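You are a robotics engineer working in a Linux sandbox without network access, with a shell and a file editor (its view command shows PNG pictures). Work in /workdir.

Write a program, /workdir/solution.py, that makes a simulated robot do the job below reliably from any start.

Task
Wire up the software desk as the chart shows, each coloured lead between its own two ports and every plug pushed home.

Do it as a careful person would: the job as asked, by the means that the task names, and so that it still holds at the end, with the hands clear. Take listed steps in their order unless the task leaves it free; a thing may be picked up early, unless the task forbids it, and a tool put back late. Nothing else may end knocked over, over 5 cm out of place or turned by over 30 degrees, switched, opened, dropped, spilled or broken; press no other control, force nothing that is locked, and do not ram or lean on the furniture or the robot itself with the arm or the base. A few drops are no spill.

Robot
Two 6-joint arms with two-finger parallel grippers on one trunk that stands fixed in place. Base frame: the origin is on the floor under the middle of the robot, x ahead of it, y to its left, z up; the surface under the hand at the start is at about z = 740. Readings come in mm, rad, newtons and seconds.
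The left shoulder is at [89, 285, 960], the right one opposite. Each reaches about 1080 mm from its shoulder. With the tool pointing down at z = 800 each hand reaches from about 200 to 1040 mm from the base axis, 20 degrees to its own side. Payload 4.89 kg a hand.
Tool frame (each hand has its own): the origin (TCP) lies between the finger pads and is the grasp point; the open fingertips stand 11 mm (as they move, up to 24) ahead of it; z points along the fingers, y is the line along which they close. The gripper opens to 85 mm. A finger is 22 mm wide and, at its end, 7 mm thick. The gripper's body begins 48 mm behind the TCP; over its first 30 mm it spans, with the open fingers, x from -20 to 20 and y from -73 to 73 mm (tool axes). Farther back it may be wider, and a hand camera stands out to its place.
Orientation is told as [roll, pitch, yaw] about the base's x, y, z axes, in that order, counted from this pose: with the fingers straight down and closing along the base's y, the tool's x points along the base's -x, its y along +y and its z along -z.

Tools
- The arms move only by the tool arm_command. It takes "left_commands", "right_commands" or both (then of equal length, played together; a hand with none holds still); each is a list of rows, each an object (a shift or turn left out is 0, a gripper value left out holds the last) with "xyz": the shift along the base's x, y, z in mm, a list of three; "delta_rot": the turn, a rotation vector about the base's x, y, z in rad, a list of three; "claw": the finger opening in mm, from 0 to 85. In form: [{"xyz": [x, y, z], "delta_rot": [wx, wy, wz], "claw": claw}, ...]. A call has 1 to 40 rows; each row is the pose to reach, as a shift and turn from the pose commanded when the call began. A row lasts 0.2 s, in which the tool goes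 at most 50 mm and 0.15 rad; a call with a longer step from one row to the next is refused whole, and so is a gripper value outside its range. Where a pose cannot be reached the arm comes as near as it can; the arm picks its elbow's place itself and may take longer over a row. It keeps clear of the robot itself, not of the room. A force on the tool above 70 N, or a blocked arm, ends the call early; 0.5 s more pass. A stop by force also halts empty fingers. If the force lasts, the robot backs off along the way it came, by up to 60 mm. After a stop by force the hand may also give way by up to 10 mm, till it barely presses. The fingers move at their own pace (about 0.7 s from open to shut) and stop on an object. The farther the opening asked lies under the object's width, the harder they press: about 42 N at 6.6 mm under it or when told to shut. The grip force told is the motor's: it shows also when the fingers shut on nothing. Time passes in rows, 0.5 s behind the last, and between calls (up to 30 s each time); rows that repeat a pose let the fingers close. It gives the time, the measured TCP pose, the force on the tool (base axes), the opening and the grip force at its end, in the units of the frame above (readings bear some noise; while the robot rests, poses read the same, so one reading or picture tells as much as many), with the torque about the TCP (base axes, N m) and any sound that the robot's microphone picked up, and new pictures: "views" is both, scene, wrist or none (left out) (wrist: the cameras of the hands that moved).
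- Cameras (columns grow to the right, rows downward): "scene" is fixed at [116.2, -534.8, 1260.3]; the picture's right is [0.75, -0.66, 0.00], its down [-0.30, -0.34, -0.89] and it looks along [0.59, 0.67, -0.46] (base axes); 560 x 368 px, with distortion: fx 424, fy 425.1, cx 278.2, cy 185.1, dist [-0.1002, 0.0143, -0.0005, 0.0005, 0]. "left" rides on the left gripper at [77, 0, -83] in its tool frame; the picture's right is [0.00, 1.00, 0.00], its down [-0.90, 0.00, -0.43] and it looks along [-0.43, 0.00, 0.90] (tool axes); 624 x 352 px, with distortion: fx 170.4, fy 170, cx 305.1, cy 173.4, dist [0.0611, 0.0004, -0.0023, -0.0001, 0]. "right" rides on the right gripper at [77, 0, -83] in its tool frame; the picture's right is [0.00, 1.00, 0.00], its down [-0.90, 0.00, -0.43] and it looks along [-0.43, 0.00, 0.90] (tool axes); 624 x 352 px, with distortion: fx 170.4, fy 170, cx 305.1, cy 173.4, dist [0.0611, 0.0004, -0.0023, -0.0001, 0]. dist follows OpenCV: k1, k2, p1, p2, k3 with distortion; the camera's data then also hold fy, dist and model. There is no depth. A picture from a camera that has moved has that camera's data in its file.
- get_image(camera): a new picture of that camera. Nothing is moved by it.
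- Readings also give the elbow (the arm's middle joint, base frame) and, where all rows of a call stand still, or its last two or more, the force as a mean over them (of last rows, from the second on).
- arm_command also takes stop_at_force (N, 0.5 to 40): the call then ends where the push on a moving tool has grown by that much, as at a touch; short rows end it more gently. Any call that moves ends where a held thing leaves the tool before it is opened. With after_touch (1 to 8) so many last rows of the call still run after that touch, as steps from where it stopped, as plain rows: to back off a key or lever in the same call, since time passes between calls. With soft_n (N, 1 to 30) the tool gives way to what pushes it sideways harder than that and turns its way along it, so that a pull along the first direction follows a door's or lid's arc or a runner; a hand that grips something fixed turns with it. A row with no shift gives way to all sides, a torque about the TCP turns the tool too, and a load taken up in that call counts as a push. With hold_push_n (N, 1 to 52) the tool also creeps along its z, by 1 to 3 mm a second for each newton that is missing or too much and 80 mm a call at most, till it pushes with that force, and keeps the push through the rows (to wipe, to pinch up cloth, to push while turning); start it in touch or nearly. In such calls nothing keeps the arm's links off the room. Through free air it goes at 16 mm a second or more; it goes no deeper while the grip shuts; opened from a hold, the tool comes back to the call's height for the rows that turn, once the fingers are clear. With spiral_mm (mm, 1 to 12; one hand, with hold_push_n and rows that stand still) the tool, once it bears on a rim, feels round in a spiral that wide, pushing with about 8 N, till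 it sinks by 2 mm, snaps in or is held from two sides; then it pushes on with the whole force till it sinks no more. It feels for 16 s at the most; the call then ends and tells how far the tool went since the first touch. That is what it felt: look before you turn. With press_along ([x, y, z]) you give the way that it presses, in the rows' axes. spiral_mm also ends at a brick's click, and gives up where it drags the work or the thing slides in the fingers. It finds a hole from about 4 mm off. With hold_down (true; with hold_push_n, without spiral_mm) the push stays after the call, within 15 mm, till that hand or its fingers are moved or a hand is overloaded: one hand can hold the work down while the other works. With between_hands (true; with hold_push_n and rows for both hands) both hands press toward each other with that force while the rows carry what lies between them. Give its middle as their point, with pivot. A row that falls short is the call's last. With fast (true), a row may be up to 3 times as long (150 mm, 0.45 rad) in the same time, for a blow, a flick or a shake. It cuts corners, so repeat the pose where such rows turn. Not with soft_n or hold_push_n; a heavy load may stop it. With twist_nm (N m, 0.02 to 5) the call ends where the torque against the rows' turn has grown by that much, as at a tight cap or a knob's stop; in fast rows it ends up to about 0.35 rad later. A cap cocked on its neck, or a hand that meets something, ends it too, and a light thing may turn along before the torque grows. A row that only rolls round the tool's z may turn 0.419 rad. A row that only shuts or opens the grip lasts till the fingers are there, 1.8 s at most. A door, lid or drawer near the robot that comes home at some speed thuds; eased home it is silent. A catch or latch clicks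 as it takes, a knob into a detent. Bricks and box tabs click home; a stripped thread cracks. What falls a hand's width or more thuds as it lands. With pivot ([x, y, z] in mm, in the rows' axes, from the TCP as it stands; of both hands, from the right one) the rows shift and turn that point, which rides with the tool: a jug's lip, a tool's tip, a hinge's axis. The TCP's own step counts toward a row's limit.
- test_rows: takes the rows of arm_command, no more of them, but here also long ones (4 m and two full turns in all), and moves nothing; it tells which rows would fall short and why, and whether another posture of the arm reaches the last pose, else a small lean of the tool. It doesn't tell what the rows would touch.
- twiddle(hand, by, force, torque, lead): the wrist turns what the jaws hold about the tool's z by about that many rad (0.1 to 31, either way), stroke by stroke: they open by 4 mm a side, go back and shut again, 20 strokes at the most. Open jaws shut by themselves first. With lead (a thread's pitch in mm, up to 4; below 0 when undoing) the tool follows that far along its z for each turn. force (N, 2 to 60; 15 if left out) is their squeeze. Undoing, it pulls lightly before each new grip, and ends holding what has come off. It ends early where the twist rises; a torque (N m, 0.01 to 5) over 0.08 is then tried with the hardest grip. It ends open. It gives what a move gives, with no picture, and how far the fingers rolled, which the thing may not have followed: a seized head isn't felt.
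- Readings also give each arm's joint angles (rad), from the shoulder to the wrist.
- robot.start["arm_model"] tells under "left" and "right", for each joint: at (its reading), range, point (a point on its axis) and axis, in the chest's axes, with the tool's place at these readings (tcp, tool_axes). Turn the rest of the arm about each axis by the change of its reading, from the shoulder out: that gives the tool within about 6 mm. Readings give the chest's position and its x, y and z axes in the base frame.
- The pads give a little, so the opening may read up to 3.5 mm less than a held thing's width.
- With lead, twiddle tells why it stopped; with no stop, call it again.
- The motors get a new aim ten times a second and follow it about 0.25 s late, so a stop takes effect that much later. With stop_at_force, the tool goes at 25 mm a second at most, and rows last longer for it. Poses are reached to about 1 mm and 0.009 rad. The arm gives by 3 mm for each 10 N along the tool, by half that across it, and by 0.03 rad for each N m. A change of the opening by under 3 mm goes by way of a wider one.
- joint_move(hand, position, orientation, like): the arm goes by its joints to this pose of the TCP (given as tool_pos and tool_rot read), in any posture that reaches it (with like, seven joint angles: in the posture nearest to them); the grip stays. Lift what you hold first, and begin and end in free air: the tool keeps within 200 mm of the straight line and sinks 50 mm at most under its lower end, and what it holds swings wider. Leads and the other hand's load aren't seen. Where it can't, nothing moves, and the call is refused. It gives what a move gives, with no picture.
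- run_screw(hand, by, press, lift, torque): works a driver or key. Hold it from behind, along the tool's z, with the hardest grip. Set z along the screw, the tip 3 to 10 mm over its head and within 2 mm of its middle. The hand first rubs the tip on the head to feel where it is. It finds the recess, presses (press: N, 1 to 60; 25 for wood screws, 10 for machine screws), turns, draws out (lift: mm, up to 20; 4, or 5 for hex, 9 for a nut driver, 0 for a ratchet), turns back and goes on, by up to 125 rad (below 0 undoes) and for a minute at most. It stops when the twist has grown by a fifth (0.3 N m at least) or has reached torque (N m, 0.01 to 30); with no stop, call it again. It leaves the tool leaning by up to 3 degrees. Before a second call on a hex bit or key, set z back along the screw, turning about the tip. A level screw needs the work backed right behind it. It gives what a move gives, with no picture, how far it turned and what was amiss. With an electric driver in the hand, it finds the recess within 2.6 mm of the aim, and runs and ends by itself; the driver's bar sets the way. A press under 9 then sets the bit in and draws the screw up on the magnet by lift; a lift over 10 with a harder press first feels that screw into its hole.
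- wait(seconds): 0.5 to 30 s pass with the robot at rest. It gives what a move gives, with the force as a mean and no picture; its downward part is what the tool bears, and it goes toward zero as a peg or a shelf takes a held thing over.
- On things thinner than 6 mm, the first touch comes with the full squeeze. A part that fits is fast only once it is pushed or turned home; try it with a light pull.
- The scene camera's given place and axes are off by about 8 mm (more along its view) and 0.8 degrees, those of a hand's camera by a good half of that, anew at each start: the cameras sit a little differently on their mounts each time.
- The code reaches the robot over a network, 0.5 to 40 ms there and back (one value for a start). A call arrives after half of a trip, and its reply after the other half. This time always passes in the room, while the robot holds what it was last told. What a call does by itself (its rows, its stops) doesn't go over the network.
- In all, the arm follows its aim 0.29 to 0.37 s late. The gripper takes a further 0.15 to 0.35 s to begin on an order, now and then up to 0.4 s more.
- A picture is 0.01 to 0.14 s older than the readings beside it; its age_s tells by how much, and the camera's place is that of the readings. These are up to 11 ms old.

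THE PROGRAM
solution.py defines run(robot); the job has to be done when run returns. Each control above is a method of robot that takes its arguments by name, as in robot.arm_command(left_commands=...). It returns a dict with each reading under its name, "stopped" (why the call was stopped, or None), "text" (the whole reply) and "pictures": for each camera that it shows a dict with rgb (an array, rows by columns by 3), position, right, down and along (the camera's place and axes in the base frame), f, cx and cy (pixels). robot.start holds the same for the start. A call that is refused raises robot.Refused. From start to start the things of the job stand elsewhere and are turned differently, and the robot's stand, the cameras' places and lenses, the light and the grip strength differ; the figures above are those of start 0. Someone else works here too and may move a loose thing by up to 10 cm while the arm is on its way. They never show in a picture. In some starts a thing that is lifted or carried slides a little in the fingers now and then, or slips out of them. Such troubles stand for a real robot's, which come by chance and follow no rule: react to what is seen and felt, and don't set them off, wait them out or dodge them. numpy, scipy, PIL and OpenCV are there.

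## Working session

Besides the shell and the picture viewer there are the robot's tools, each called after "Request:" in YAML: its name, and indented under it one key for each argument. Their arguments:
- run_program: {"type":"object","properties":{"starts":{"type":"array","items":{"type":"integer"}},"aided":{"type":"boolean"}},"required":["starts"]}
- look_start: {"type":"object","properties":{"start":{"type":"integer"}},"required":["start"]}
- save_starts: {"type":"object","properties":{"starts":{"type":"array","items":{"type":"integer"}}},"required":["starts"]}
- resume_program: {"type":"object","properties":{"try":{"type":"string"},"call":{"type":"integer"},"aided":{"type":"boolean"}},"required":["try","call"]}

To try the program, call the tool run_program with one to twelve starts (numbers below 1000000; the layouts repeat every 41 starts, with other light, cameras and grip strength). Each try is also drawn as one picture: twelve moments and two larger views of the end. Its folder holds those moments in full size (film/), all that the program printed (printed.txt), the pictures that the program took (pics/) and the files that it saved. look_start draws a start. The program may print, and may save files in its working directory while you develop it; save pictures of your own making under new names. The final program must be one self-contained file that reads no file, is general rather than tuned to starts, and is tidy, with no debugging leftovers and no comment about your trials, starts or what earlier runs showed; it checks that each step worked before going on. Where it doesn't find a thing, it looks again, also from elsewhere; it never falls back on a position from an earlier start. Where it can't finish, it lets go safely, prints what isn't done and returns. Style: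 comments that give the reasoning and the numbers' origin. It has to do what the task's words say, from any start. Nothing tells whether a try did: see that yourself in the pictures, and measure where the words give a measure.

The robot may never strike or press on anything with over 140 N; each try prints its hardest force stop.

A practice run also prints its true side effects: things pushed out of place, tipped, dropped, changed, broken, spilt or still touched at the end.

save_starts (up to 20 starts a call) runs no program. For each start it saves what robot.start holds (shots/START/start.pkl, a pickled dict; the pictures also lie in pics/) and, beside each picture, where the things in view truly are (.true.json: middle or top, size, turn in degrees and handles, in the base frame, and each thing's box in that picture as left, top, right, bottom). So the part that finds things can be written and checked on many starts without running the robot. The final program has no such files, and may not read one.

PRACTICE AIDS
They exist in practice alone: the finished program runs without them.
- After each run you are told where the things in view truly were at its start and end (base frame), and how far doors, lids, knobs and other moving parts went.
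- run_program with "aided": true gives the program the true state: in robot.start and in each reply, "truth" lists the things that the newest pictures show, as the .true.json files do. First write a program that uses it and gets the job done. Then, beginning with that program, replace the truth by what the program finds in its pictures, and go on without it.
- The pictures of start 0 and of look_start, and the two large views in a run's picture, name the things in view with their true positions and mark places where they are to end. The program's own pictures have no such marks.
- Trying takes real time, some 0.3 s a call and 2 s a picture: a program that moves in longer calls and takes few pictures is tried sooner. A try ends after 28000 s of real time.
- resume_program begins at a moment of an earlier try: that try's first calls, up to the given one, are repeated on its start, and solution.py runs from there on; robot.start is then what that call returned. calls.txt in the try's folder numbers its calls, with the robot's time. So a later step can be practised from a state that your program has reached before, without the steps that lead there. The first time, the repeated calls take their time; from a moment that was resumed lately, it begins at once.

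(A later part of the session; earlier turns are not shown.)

View /workdir/v/a.png

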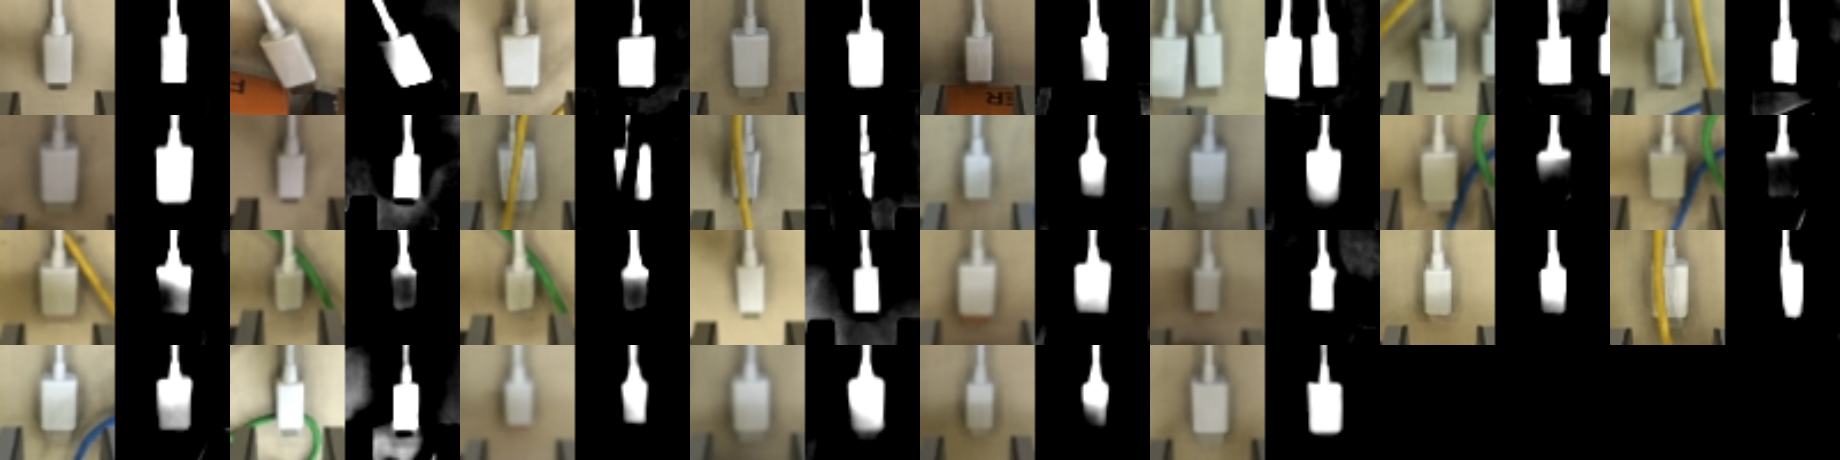

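```bash
cd /workdir && wc -l src/*.py && cat src/1_facts.py src/2_panel.py
```

```text
   95 src/1_facts.py
  190 src/2_panel.py
  275 src/3_leads.py
  390 src/4_plan.py
  113 src/5_robot.py
  358 src/6_job.py
 1421 total
"""Wire up the software desk: six coloured leads, each between the two ports that the chart gives it.

The hand cameras first find the row of devices and, from its twelve ports, the errors of their own
mounts. Then one plug is dealt with per round: look at the desk from four places, choose a plug that
is free to grasp and won't bury another, carry it to its port and push it in until it snaps. Every
round starts from new pictures, so a lead that was moved, dropped or pulled out is simply found again.

Lengths are in mm, angles in rad, forces in N. Places on the desk are told as (u, out, height):
to the right of the first port, in front of the devices' faces, and above the desk top.
"""
import re
from functools import lru_cache, partial
from itertools import permutations, product

import cv2
import numpy as np
from scipy import ndimage
from scipy.optimize import least_squares
from scipy.sparse.csgraph import connected_components
from scipy.spatial.distance import cdist
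from scipy.spatial.transform import Rotation

# ---------------------------------------------------------------------------------------------------
# The equipment. Sizes and colours are measured in hand-camera pictures; where it stands is found anew.
# ---------------------------------------------------------------------------------------------------
DESK_Z = 740.0  # as the robot's description gives it; a first guess that the calibration refines
DESK_U = (-52.0, 622.0)  # the bare wood; beyond it lie the mats of the neighbouring desks
DESK_OUT = 320.0  # the desk's near edge
PORT_HEIGHT = 32.0
IVORY, BLUE, SLATE, ORANGE = (205, 203, 190), (45, 90, 160), (52, 54, 56), (215, 100, 35)
RED, BLACK, WOOD = (200, 50, 45), (35, 35, 35), (200, 185, 145)

# Left edge, right edge, height and colour of supply, tester, speaker, flasher and hub. Their faces are flush.
DEVICES = [(-30, 76, 95, IVORY), (92, 268, 65, BLUE), (284, 376, 105, SLATE),
           (392, 488, 61, ORANGE), (504, 604, 61, IVORY)]

# Name, u, colour of the face, hole (diameter, or width and height) and colour of the disc round it.
PORTS = [("supply +", 0, IVORY, (5,), RED),
         ("supply -", 46, IVORY, (5,), BLACK),
         ("tester +", 114, BLUE, (5,), RED),
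         ("tester -", 158, BLUE, (5,), BLACK),
         ("tester SERVICE", 202, BLUE, (13, 9.5), None),
         ("tester AUDIO", 246, BLUE, (4.4,), None),
         ("speaker LINE", 308, SLATE, (4.4,), None),
         ("speaker 5V", 352, SLATE, (6.5,), None),
         ("flasher SERVICE", 417, ORANGE, (13, 9.5), None),
         ("flasher POWER", 463, ORANGE, (9.3, 3.5), None),
         ("hub 1", 530, IVORY, (13, 5.5), None),
         ("hub 2", 578, IVORY, (13, 5.5), None)]
PORT_U = np.array([port[1] for port in PORTS], float)

# The chart behind the devices: for each lead its two ports, left one first, and the plug that each takes.
CHART = {"red": {0: "banana", 2: "banana"},
         "black": {1: "banana", 3: "banana"},
         "blue": {4: "network", 8: "network"},
         "green": {5: "audio", 6: "audio"},
         "yellow": {7: "barrel", 10: "usb-a"},
         "white": {9: "usb-c", 11: "usb-a"}}
COLOUR_AT = {port: colour for colour, ends in CHART.items() for port in ends}

# Width, height and length of a plug's coloured body, and the length of the metal tip ahead of it.
KINDS = {"banana": (10, 10, 32, 17), "audio": (9, 9, 27, 14), "network": (14, 11, 28, 13),
         "barrel": (10, 10, 28, 10), "usb-a": (16, 8, 28, 9), "usb-c": (12, 6.5, 24, 7)}
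SLEEVE = 10.0  # the stiff, tapered sleeve behind every body
CABLE = 4.0  # thickness of the cables
LEAD = 430.0  # length of a lead between the middles of its plugs

# From the robot's description.
SIDES = ("left", "right")
UP = np.array([0.0, 0.0, 1.0])
FINGERS_DOWN = np.diag([-1.0, 1.0, -1.0])  # the tool's axes at roll = pitch = yaw = 0
CAMERA_AT = np.array([77.0, 0.0, -83.0])  # in the tool's axes
FINGERTIP = 24.0  # how far nearly shut fingers reach beyond the TCP
PAD = 11.0  # half a finger's width


def attitude(yaw, tilt):
    """The tool's axes with the fingers closing across the heading yaw and leaning forward by tilt."""
    return Rotation.from_euler("xyz", [0, -tilt, yaw]).as_matrix() @ FINGERS_DOWN


def heading(yaw):
    return np.array([np.cos(yaw), np.sin(yaw), 0.0])


def ramp(value, zero_at, one_at):
    """A soft threshold: 0 at zero_at and beyond, 1 at one_at and beyond."""
    return np.clip((value - zero_at) / (one_at - zero_at), 0, 1)


def tool_pose(reply, side):
    axes = Rotation.from_euler("xyz", reply[side + "_tool_rot"]).as_matrix() @ FINGERS_DOWN
    return np.array(reply[side + "_tool_pos"], float), axes


# ---------------------------------------------------------------------------------------------------
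# Finding the devices and calibrating the hand cameras
# ---------------------------------------------------------------------------------------------------
FINGER_ROW = 196  # below this row of a hand camera's picture the gripper itself comes into view
PORT_SCALE = 4  # samples per mm when a port is matched


class View:
    """A hand camera's picture and the place it was taken from."""

    def __init__(self, reply, side):
        self.side, self.picture = side, reply["pictures"][side]
        self.rgb = np.asarray(self.picture["rgb"])
        # The axes are told rounded, so they are made orthonormal again.
        a, _, b = np.linalg.svd(np.array([self.picture[name] for name in ("right", "down", "along")], float).T)
        self.told_axes = a @ b
        place, axes = tool_pose(reply, side)
        self.told_place = place + axes @ CAMERA_AT
        self.mount(np.zeros(6))

    def mount(self, error):
        """Correct the camera's pose by the shift and turn of its mount, both in its own axes."""
        self.place = self.told_place + self.told_axes @ error[:3]
        self.axes = self.told_axes @ Rotation.from_rotvec(error[3:]).as_matrix()
        return self

    def project(self, points):
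        q = (points - self.place) @ self.axes
        depth = np.maximum(q[..., 2], 1.0)
        x, y = np.clip(q[..., 0] / depth, -4, 4), np.clip(q[..., 1] / depth, -4, 4)
        k1, k2, p1, p2, k3 = self.picture["dist"]
        r2 = x * x + y * y
        radial = 1 + r2 * (k1 + r2 * (k2 + r2 * k3))
        column = self.picture["f"] * (x * radial + 2 * p1 * x * y + p2 * (r2 + 2 * x * x)) + self.picture["cx"]
        row = self.picture["fy"] * (y * radial + p1 * (r2 + 2 * y * y) + 2 * p2 * x * y) + self.picture["cy"]
        return np.stack([column, row], -1)

    def rays(self):
        """The line of sight of every pixel, in the base frame."""
        rows, columns = self.rgb.shape[:2]
        pixels = np.stack(np.meshgrid(np.arange(columns), np.arange(rows)), -1).astype(np.float32)
        p = self.picture
        lens = np.array([[p["f"], 0, p["cx"]], [0, p["fy"], p["cy"]], [0, 0, 1]])
        flat = cv2.undistortPoints(pixels.reshape(-1, 1, 2), lens, np.array(p["dist"], float))
        return np.dstack([flat.reshape(rows, columns, 2), np.ones((rows, columns))]) @ self.axes.T

    def sample(self, points, images, how=cv2.INTER_LINEAR):
        """What each of the images holds at a grid of points; 0 outside the picture."""
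        pixels = self.project(points).astype(np.float32)
        return [cv2.remap(image, pixels, None, how) for image in images]

    def shows(self, points, rows=FINGER_ROW):
        column, row = np.moveaxis(self.project(points), -1, 0)
        return (column > 1) & (column < self.rgb.shape[1] - 2) & (row > 1) & (row < rows)


class Panel:
    """The frame of the devices' faces, with its origin on the desk under the first port."""

    def __init__(self, x, y, desk_z, yaw):
        self.pose = np.array([x, y, desk_z, yaw], float)
        self.origin, self.desk_z, self.yaw = self.pose[:3], desk_z, yaw
        self.inward, self.along = heading(yaw), heading(yaw - np.pi / 2)

    def point(self, u, out, height):
        u, out, height = (np.asarray(a, float)[..., None] for a in np.broadcast_arrays(u, out, height))
        return self.origin + u * self.along - out * self.inward + height * UP

    def local(self, points):
        q = points - self.origin
        return q @ self.along, -q @ self.inward, q[..., 2]

    def port(self, port):
        return self.point(PORT_U[port], 0, PORT_HEIGHT)

    def camera_pose(self, u, out, height, yaw=0.0, tilt=0.0):
        """The tool pose that puts the hand's camera at this place; yaw and tilt in degrees."""
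        axes = attitude(self.yaw + np.radians(yaw), np.radians(tilt))
        return self.point(u, out, height) - axes @ CAMERA_AT, axes


def front_picture(u, height):
    """How the row of devices looks from the front."""
    picture = np.zeros(u.shape + (3,), np.float32) + np.float32((110, 100, 80))  # shade in the gaps
    for left, right, _, colour in DEVICES:
        picture[(u > left) & (u < right)] = colour
    for _, at, _, hole, disc in PORTS:
        if disc:
            picture[np.hypot(u - at, height - PORT_HEIGHT) < 9] = disc
        picture[(abs(u - at) < hole[0] / 2) & (abs(height - PORT_HEIGHT) < hole[-1] / 2)] = BLACK
    picture[height < 0] = WOOD
    return cv2.GaussianBlur(picture, (0, 0), 1.0)


def find_panel(view):
    """Try upright planes at many distances and turns, and slide the front picture along each.

    Returns the best panel, good to about 10 mm, and its correlation.
    """
    def search(distances, yaws, step):
        u, height = np.meshgrid(np.arange(-30, 606, step), np.arange(54, -19, -step))
        model = front_picture(u, height)
        wide_u, wide_height = np.meshgrid(np.arange(-540, 540, step), height[:, 0])
        image = cv2.GaussianBlur(view.rgb.astype(np.float32), (0, 0), step / 4)
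        best = (-1.0, distances[0], yaws[0], 0.0)
        for x, yaw in product(distances, yaws):
            points = Panel(x, 0, DESK_Z, yaw).point(wide_u, 0, wide_height)
            (strip,), shown = view.sample(points, [image]), view.shows(points, len(image))
            if shown.mean() > 0.2:
                strip[~shown] = strip[shown].mean(0)
                score = cv2.matchTemplate(strip, model, cv2.TM_CCOEFF_NORMED)[0]
                best = max(best, (score.max(), x, yaw, wide_u[0, score.argmax()] - u[0, 0]))
        return best

    _, x, yaw, _ = search(np.arange(650, 1050, 12), np.radians(np.arange(-24, 25, 3)), 6.0)
    score, x, yaw, shift = search(x + np.arange(-12, 13, 3), yaw + np.radians(np.arange(-3, 4)), 3.0)
    return Panel(*Panel(x, 0, DESK_Z, yaw).point(shift, 0, 0), yaw), score


def port_picture(port):
    """How an empty port looks from the front: a dark hole in a thin metal rim."""
    _, _, face, hole, disc = PORTS[port]
    half = (11, 11) if disc else (hole[0] / 2 + 4, hole[-1] / 2 + 4)
    u, height = np.meshgrid(*[np.arange(-int(a * PORT_SCALE), int(a * PORT_SCALE) + 1) / PORT_SCALE for a in half])
    if len(hole) == 1:
        outside = np.hypot(u, height) - hole[0] / 2
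    else:
        outside = np.maximum(abs(u) - hole[0] / 2, abs(height) - hole[1] / 2)
    picture = np.zeros(u.shape + (3,), np.float32) + np.float32(face)
    if disc:
        picture[np.hypot(u, height) < 9] = disc
    picture[outside < 0.9] = (140, 138, 130)
    picture[outside < 0] = (45, 42, 36)
    return cv2.GaussianBlur(picture, (0, 0), 0.4 * PORT_SCALE)


def find_port(view, panel, port, reach):
    """The pixel of a port's middle, looked for within reach of where it is expected, or None."""
    ray = panel.port(port) - view.place
    too_oblique = abs(ray @ panel.along) > 1.2 * (ray @ panel.inward)
    if too_oblique or not view.shows(panel.point(PORT_U[port] + np.array([-12, 12]), 0, PORT_HEIGHT + 8)).all():
        return None
    model = port_picture(port)
    half_height, half_u = (n // 2 + reach * PORT_SCALE for n in model.shape[:2])
    u, height = np.meshgrid(*[np.arange(-n, n + 1) / PORT_SCALE for n in (half_u, half_height)])
    patch, = view.sample(panel.point(PORT_U[port] + u, 0, PORT_HEIGHT + height), [view.rgb], cv2.INTER_CUBIC)
    score = cv2.matchTemplate(patch.astype(np.float32), model, cv2.TM_CCOEFF_NORMED)
    i, j = np.unravel_index(score.argmax(), score.shape)
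    if score[i, j] < 0.6 or min(i, j) == 0 or max(i, j) == len(score) - 1:
        return None

    def summit(a, b, c):  # of the parabola through three neighbouring scores
        return 0.5 * (a - c) / min(a - 2 * b + c, -1e-9)

    du = (j + summit(*score[i, j - 1:j + 2])) / PORT_SCALE - reach
    dh = (i + summit(*score[i - 1:i + 2, j])) / PORT_SCALE - reach
    return view.project(panel.point(PORT_U[port] + du, 0, PORT_HEIGHT + dh))


def calibrate(views, panel, mounts, reaches):
    """Fit the panel's pose and both cameras' mounts to the ports in the views, once for each reach.

    Returns them, the number of sightings of the camera with the fewest, and the median miss in pixels.
    """
    # The stated errors of a hand camera (about 4 mm, 0.008 rad) and the stated height of the desk act as
    # priors, weighed against the 0.15 px to which a port is located.
    spread = np.tile([4, 4, 4, 0.008, 0.008, 0.008], len(SIDES))
    for reach in reaches:
        sightings = []
        for view in views:
            found = {port: find_port(view.mount(mounts[view.side]), panel, port, reach) for port in COLOUR_AT}
            found = {port: pixel for port, pixel in found.items() if pixel is not None}
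            if found:
                sightings.append((view, PORT_U[list(found)], np.array(list(found.values()))))
        if not sightings:
            return panel, mounts, 0, np.inf

        def misses(x):
            trial, errors = Panel(*x[:4]), dict(zip(SIDES, x[4:].reshape(-1, 6)))
            pixels = [(view.mount(errors[view.side]).project(trial.point(u, 0, PORT_HEIGHT)) - seen).ravel()
                      for view, u, seen in sightings]
            return np.concatenate(pixels + [0.15 * x[4:] / spread, [0.15 * (x[2] - DESK_Z) / 0.3]])

        fit = least_squares(misses, np.concatenate([panel.pose] + [mounts[side] for side in SIDES]),
                            loss="soft_l1", f_scale=0.2, x_scale="jac")
        panel, mounts = Panel(*fit.x[:4]), dict(zip(SIDES, fit.x[4:].reshape(-1, 6)))
    counts = [sum(len(u) for view, u, _ in sightings if view.side == side) for side in SIDES]
    return panel, mounts, min(counts), np.median(np.hypot(*fit.fun[:2 * sum(counts)].reshape(-1, 2).T))
```

```bash
cd /workdir && cat src/3_leads.py
```

```text
# ---------------------------------------------------------------------------------------------------
# Seeing plugs and cables
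# ---------------------------------------------------------------------------------------------------
SURE_FIT, LEAST_FIT = 0.8, 0.55  # a plug in full view fits its outline to 0.9; bare cable to under 0.5


class DeskView(View):
    """A view of the desk, with a map (0 to 1) of each lead's colour and of where the view can be used."""

    def __init__(self, reply, side, panel, mount):
        super().__init__(reply, side)
        self.sight = rays = self.mount(mount).rays()
        down = np.minimum(rays[..., 2], -1e-3)
        u, out, _ = panel.local(self.place + rays * ((panel.desk_z - self.place[2]) / down)[..., None])
        # The devices and the gripper share colours with the leads, and very slanted rays show little.
        usable = (out > 1) & (abs(rays @ panel.along) < -1.2 * down)
        usable[FINGER_ROW:] = False
        self.usable = usable.astype(np.float32)
        self.wood = usable & (u > DESK_U[0]) & (u < DESK_U[1]) & (out < DESK_OUT)

        # Dividing by the wood's own colour takes out the light and the camera's cast.
        image = cv2.GaussianBlur(self.rgb.astype(np.float32), (0, 0), 0.6)
        image /= np.median(image[self.wood if self.wood.any() else usable], axis=0)
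        r, g, b = np.moveaxis(image, -1, 0)
        # The local brightness, so that the arm's soft shadow counts neither as black nor against white.
        shade = cv2.medianBlur(np.uint8(np.clip(image.max(-1) * 128, 0, 255)), 41)
        shade = np.clip(shade / np.float32(128), 0.6, 1.3)
        # Each ramp runs from just above what wood gives to what the middle of a cable gives.
        maps = {"red": ramp((r - np.maximum(g, b)) / (r + 0.1), 0.08, 0.5),
                "green": ramp((g - np.maximum(r, b)) / (g + 0.1), 0.04, 0.34),
                "blue": ramp((b - r) / (b + 0.1), 0.2, 0.6),
                "yellow": np.minimum(ramp((np.minimum(r, g) - b) / (g + 0.1), 0.08, 0.5),
                                     ramp(r / (g + 0.01), 0.5, 0.9))}
        # Against wood any grey is bluish (0.25 on the blue map), so only strong colours rule out black or
        # white. That also tells the grey gloss on a black plug from a shadow, which keeps the wood's hue.
        coloured = np.max(list(maps.values()), axis=0)
        lightness = np.max([r, g, 0.7 * b], axis=0) / shade - 0.13 * ramp((b - r) / (b + 0.01), 0.1, 0.25)
        maps["black"] = ramp(lightness, 0.64, 0.38) * ramp(coloured, 0.65, 0.3)
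        # White is brighter and bluer than wood; so is the blurred rim of a blue lead.
        rim = np.ones((3, 3), np.uint8)
        maps["white"] = (np.minimum(ramp(b / shade, 1.0, 1.3), ramp(b - r, 0, 0.16))
                         * ramp(cv2.dilate(maps["blue"], rim), 0.8, 0.25))
        self.maps = {colour: m.astype(np.float32) for colour, m in maps.items()}
        # Where another lead shows, this one may lie hidden under it: such pixels carry no weight.
        self.weights = {}
        for colour, own in self.maps.items():
            others = cv2.dilate(np.max([m for name, m in self.maps.items() if name != colour], axis=0), rim)
            self.weights[colour] = self.usable * np.maximum(own, ramp(others, 0.8, 0.1))

    def pixel_size(self, points):
        return np.linalg.norm(points - self.place, axis=-1) / self.picture["f"]


def sample_all(views, points, colour):
    """The colour's map and its weight at a grid of points, each stacked over the views."""
    return np.array([view.sample(points, [view.maps[colour], view.weights[colour]]) for view in views]).swapaxes(0, 1)


class Plug:
    """A plug, told by the middle of its body, the heading of its tip and how far that dips. It may lie on its edge."""

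    def __init__(self, colour, kind, middle, yaw, on_edge=False, dip=0.0):
        self.colour, self.kind, self.on_edge, self.dip, self.fit = colour, kind, on_edge, dip, 0.0
        self.middle, self.yaw = np.array(middle, float), (yaw + np.pi) % (2 * np.pi) - np.pi
        self.ahead, self.left = heading(yaw), heading(yaw + np.pi / 2)
        self.axes = np.array([np.cos(dip) * self.ahead - np.sin(dip) * UP, self.left,
                              np.sin(dip) * self.ahead + np.cos(dip) * UP]).T
        self.width, self.height, self.length, self.tip = KINDS[kind]
        if on_edge:
            self.width, self.height = self.height, self.width

    def moved(self, shift, turn=0.0, dip=0.0):
        return Plug(self.colour, self.kind, self.middle + shift, self.yaw + turn, self.on_edge, self.dip + dip)

    def point(self, along, across=0.0, up=0.0):
        return self.middle + np.stack(np.broadcast_arrays(along, across, up), -1) @ self.axes.T

    def local(self, points):
        return tuple(np.moveaxis((points - self.middle) @ self.axes, -1, 0))

    def edges(self, behind=0.0, margin=0.0):
        """Points along the four long edges of the body, carried on for behind and grown by margin."""
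        sides = np.array([-0.5, 0.5])
        return self.point(*np.ix_(np.linspace(self.length / 2 + margin, -self.length / 2 - behind - margin, 8),
                                  sides * (self.width + 2 * margin), sides * self.height)).reshape(-1, 3)


def seated_plug(panel, port):
    """The plug as it stands when it is home: the front of its body against the face."""
    kind = CHART[COLOUR_AT[port]][port]
    return Plug(COLOUR_AT[port], kind, panel.point(PORT_U[port], KINDS[kind][2] / 2, PORT_HEIGHT), panel.yaw)


class Silhouettes:
    """What the three sharpest views show of one colour round a point, to fit a plug's outline to."""

    def __init__(self, views, colour, around):
        x, y = np.meshgrid(*[np.arange(-42, 42.1, 1.25)] * 2)
        points = around + np.dstack([x, y, 0 * x])
        views = [view for view in views if view.sample(points, [view.usable])[0].mean() > 0.25] or views
        columns = []
        for view in sorted(views, key=lambda view: view.pixel_size(around))[:3]:
            seen, weight = view.sample(points, [view.maps[colour], view.weights[colour]])
            slope = (points - view.place) / (around[2] - view.place[2])
            blur = np.full(x.shape, max(1.0, 1.3 * view.pixel_size(around)))
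            columns.append(np.dstack([points, slope, seen, weight, blur]).reshape(-1, 9))
        self.samples = np.concatenate(columns)  # a row for each line of sight

    @staticmethod
    def outside(samples, plug):
        """How far each line of sight passes outside body, sleeve and cable, and how far behind the body."""
        start, slope = (samples[:, :3] - plug.middle) @ plug.axes, samples[:, 3:6] @ plug.axes
        slope /= slope[:, 2:]
        x, y, _ = (start - start[:, 2:] * slope).T
        # The body is cut at three heights, a little inside its blurred edges.
        body = np.min([np.maximum(abs(x + dz * slope[:, 0]) - plug.length / 2,
                                  abs(y + dz * slope[:, 1]) - plug.width / 2 + 0.5)
                       for dz in (1 - plug.height / 2, 0, plug.height / 2 - 1)], axis=0)
        behind = -x - plug.length / 2
        radius = np.interp(behind, [0, SLEEVE, SLEEVE + 1], [3.0, 2.5, CABLE / 2]) * np.hypot(1, slope[:, 1])
        return np.minimum(body, np.maximum(abs(y) - radius, -behind)), behind

    def near(self, plug, beside=None):
        """The samples on the plug and in a margin round it, as far back as its cable is surely straight.

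        The margin is widest ahead, where a lead must end: that tells a plug from two cables side by side.
        What the plug beside explains carries no weight.
        """
        outside, behind = self.outside(self.samples, plug)
        samples = self.samples[(outside < np.where(behind < -plug.length, 14, 6)) & (behind < SLEEVE + 8)]
        if beside:
            samples[:, 7] *= 1 - self.drawn(samples, beside)
        return samples

    def drawn(self, samples, plug):
        return ramp(self.outside(samples, plug)[0] / samples[:, 8], 1, -1)

    def score(self, plug, beside=None):
        """Nearly 1 for a perfect match; what is hidden or out of view is no evidence and costs a little."""
        samples = self.near(plug, beside)
        drawn, seen, weight = self.drawn(samples, plug), samples[:, 6], samples[:, 7]
        area, shown = np.sum(drawn ** 2) + 1, np.sum(weight * drawn ** 2)
        doubt = 0.03 * area
        return 1 - (np.sum(weight * (drawn - seen) ** 2) + doubt) / (shown + doubt) - 0.15 * (1 - shown / area)

    def fit(self, start, beside=None):
        """The best plug near the plug start. Its height is held lightly, as one view cannot tell it."""
        plug = start
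        for _ in range(2):
            samples = self.near(plug, beside)

            def misses(change):
                trial = plug.moved(change[:3], change[3])
                return np.append(samples[:, 7] * (self.drawn(samples, trial) - samples[:, 6]),
                                 0.7 * (trial.middle[2] - start.middle[2]))

            change = least_squares(misses, np.zeros(4), x_scale=[1, 1, 1, 0.1], max_nfev=12, xtol=1e-3, ftol=1e-3).x
            plug = plug.moved(change[:3], change[3])
        plug.fit = self.score(plug, beside)
        return plug

    def fit_pair(self, one, other):
        """Two plugs close together make one blob: set them side by side on it and fit each beside the other."""
        starts = [[plug.moved(way * (plug.width / 2 + 1) * heading(yaw + np.pi / 2), yaw - plug.yaw)
                   for plug, way in ((one, side), (other, -side))]
                  for yaw, side in product(np.radians(np.arange(0, 360, 15)), (1, -1)[:1 + (one.kind != other.kind)])]
        pairs = []
        for a, b in sorted(starts, key=lambda pair: -self.score(*pair) - self.score(*pair[::-1]))[:4]:
            for _ in range(2):
                a = self.fit(a, b)
                b = self.fit(b, a)
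            pairs.append([a, b])
        return max(pairs, key=lambda pair: min(plug.fit for plug in pair))


def refit(views, plug):
    """The plug as these views show it, starting from where it is believed to be."""
    return Silhouettes(views, plug.colour, plug.middle).fit(plug)


def plug_candidates(views, panel, colour, kinds):
    """Fit the kinds wherever the colour lies thicker on the desk than a cable, but is no mat."""
    u, out = np.meshgrid(np.arange(DESK_U[0] - 60, DESK_U[1] + 60, 1.5), np.arange(4, DESK_OUT, 1.5))
    points = panel.point(u, out, 5)
    foreign = ramp(np.maximum(DESK_U[0] - u, u - DESK_U[1]), 5, 20)  # on a neighbouring desk: less likely ours
    seen, weight = sample_all(views, points, colour)
    mean = (seen * weight).sum(0) / (weight.sum(0) + 0.1)
    # Blurred by 6 mm, a cable leaves 0.27 and the slimmest plug 0.5.
    thick = cv2.GaussianBlur(mean, (0, 0), 4.0) * (cv2.blur(mean, (33, 33)) < 0.45)
    peaks = np.argwhere((thick == ndimage.maximum_filter(thick, 13)) & (thick > 0.31))
    candidates = []
    for peak in sorted(map(tuple, peaks), key=lambda peak: foreign[peak] - thick[peak])[:7]:
        silhouettes, lying, fits = Silhouettes(views, colour, points[peak]), {}, []
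        for kind in sorted(set(kinds)):
            width, height = KINDS[kind][:2]
            flat = Plug(colour, kind, panel.point(u[peak], out[peak], height / 2), 0.0)
            lying[kind] = max((flat.moved(0, yaw) for yaw in np.radians(np.arange(0, 360, 15))), key=silhouettes.score)
            fits.append(max((silhouettes.fit(lying[kind].moved(0, turn)) for turn in (0, np.pi)), key=lambda p: p.fit))
            if width != height and fits[-1].fit < 0.9:
                middle = np.append(fits[-1].middle[:2], panel.desk_z + width / 2)
                fits.append(silhouettes.fit(Plug(colour, kind, middle, fits[-1].yaw, on_edge=True)))
                fits[-1].fit -= 0.04  # plugs seldom come to lie so
        best = max(plug.fit for plug in fits)
        fits = [plug for plug in fits if plug.fit > best - 0.06]  # the rest is clearly the wrong kind
        if len(kinds) == 2 and best < LEAST_FIT + 0.1 and thick[peak] > 0.55 and not foreign[peak]:
            fits += silhouettes.fit_pair(lying[kinds[0]], lying[kinds[1]])
        for plug in fits:
            plug.fit -= 0.2 * foreign[peak]
        candidates += fits
    return candidates


def one_lead(a, b):
    """Whether two plugs can be the ends of one lead: not in the same place, nor farther apart than it is long."""
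    along, across, up = a.local(b.middle)
    same = abs(along) < a.length / 2 and abs(across) < (a.width + b.width) / 2 - 2.5 and abs(up) < 15
    return not same and np.hypot(along, across) < LEAD


def find_loose_plugs(views, panel, colour, ports):
    """The likeliest plugs for these open ports of one lead, as {port: plug}. One with no trace is left out."""
    kinds = [CHART[colour][port] for port in ports]
    candidates = [plug for plug in plug_candidates(views, panel, colour, kinds)
                  if plug.fit > 0.1 and panel.local(plug.middle)[1] < DESK_OUT]
    best, best_fit = {}, 0.0
    for choice in permutations(candidates + [None] * len(ports), len(ports)):
        found = {port: plug for port, plug in zip(ports, choice) if plug}
        plugs = list(found.values())
        ends = plugs + [seated_plug(panel, port) for port in CHART[colour] if port not in ports]
        if any(plug.kind != CHART[colour][port] for port, plug in found.items()) or (len(ends) == 2 and not one_lead(*ends)):
            continue
        # Of two like plugs the left one goes to the left port, so that the lead isn't crossed.
        if len(plugs) == 2 and kinds[0] == kinds[1] and (plugs[1].middle - plugs[0].middle) @ panel.along < 0:
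            continue
        fit = sum(plug.fit ** 4 for plug in plugs)  # so that one sure plug outweighs two doubtful ones
        if fit > best_fit:
            best, best_fit = found, fit
    return best


def long_pieces(points):
    """The points that hang together over more than a plug's length, which glints and dark edges don't."""
    if not len(points):
        return points
    piece = connected_components(cdist(points[:, :2], points[:, :2]) < 9)[1]  # 9 mm bridge a crossing
    extent = np.array([np.linalg.norm(np.ptp(points[piece == k, :2], axis=0)) for k in range(piece.max() + 1)])
    return points[(extent[piece] > 50) | (np.bincount(piece)[piece] > 40)]


def find_cables(views, panel):
    """For each colour the points of its lead, one for each 2 x 2 mm of desk that it lies on or arches over.

    A pixel of a lead is put at the height along its line of sight at which the other views agree best.
    Each part of the desk is taken from the nearest view.
    """
    heights = np.arange(CABLE / 2, PORT_HEIGHT + 6, 2.0)
    cables = {}
    for colour in CHART:
        cells = {}
        for view in views:
            rays = view.sight[(view.maps[colour] > 0.45) & view.wood]
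            if not len(rays):
                continue
            points = view.place + rays[:, None] * ((panel.desk_z + heights - view.place[2]) / rays[:, 2:])[..., None]
            seen, weight = sample_all([other for other in views if other is not view] or views, points, colour)
            agreed = ((seen * weight).sum(0) + 0.1) / (weight.sum(0) + 0.3) - 0.004 * heights  # in doubt, low
            points = points[np.arange(len(points)), agreed.argmax(1)][agreed.max(1) > 0.25]
            nearest = np.min([np.where(other.shows(points), other.pixel_size(points), np.inf) for other in views], 0)
            for point in points[view.pixel_size(points) < 1.03 * nearest]:
                cells[tuple(point[:2] // 2)] = point
        points = np.reshape(list(cells.values()), (-1, 3))
        cables[colour] = long_pieces(points) if colour in ("black", "white") else points
    return cables
```

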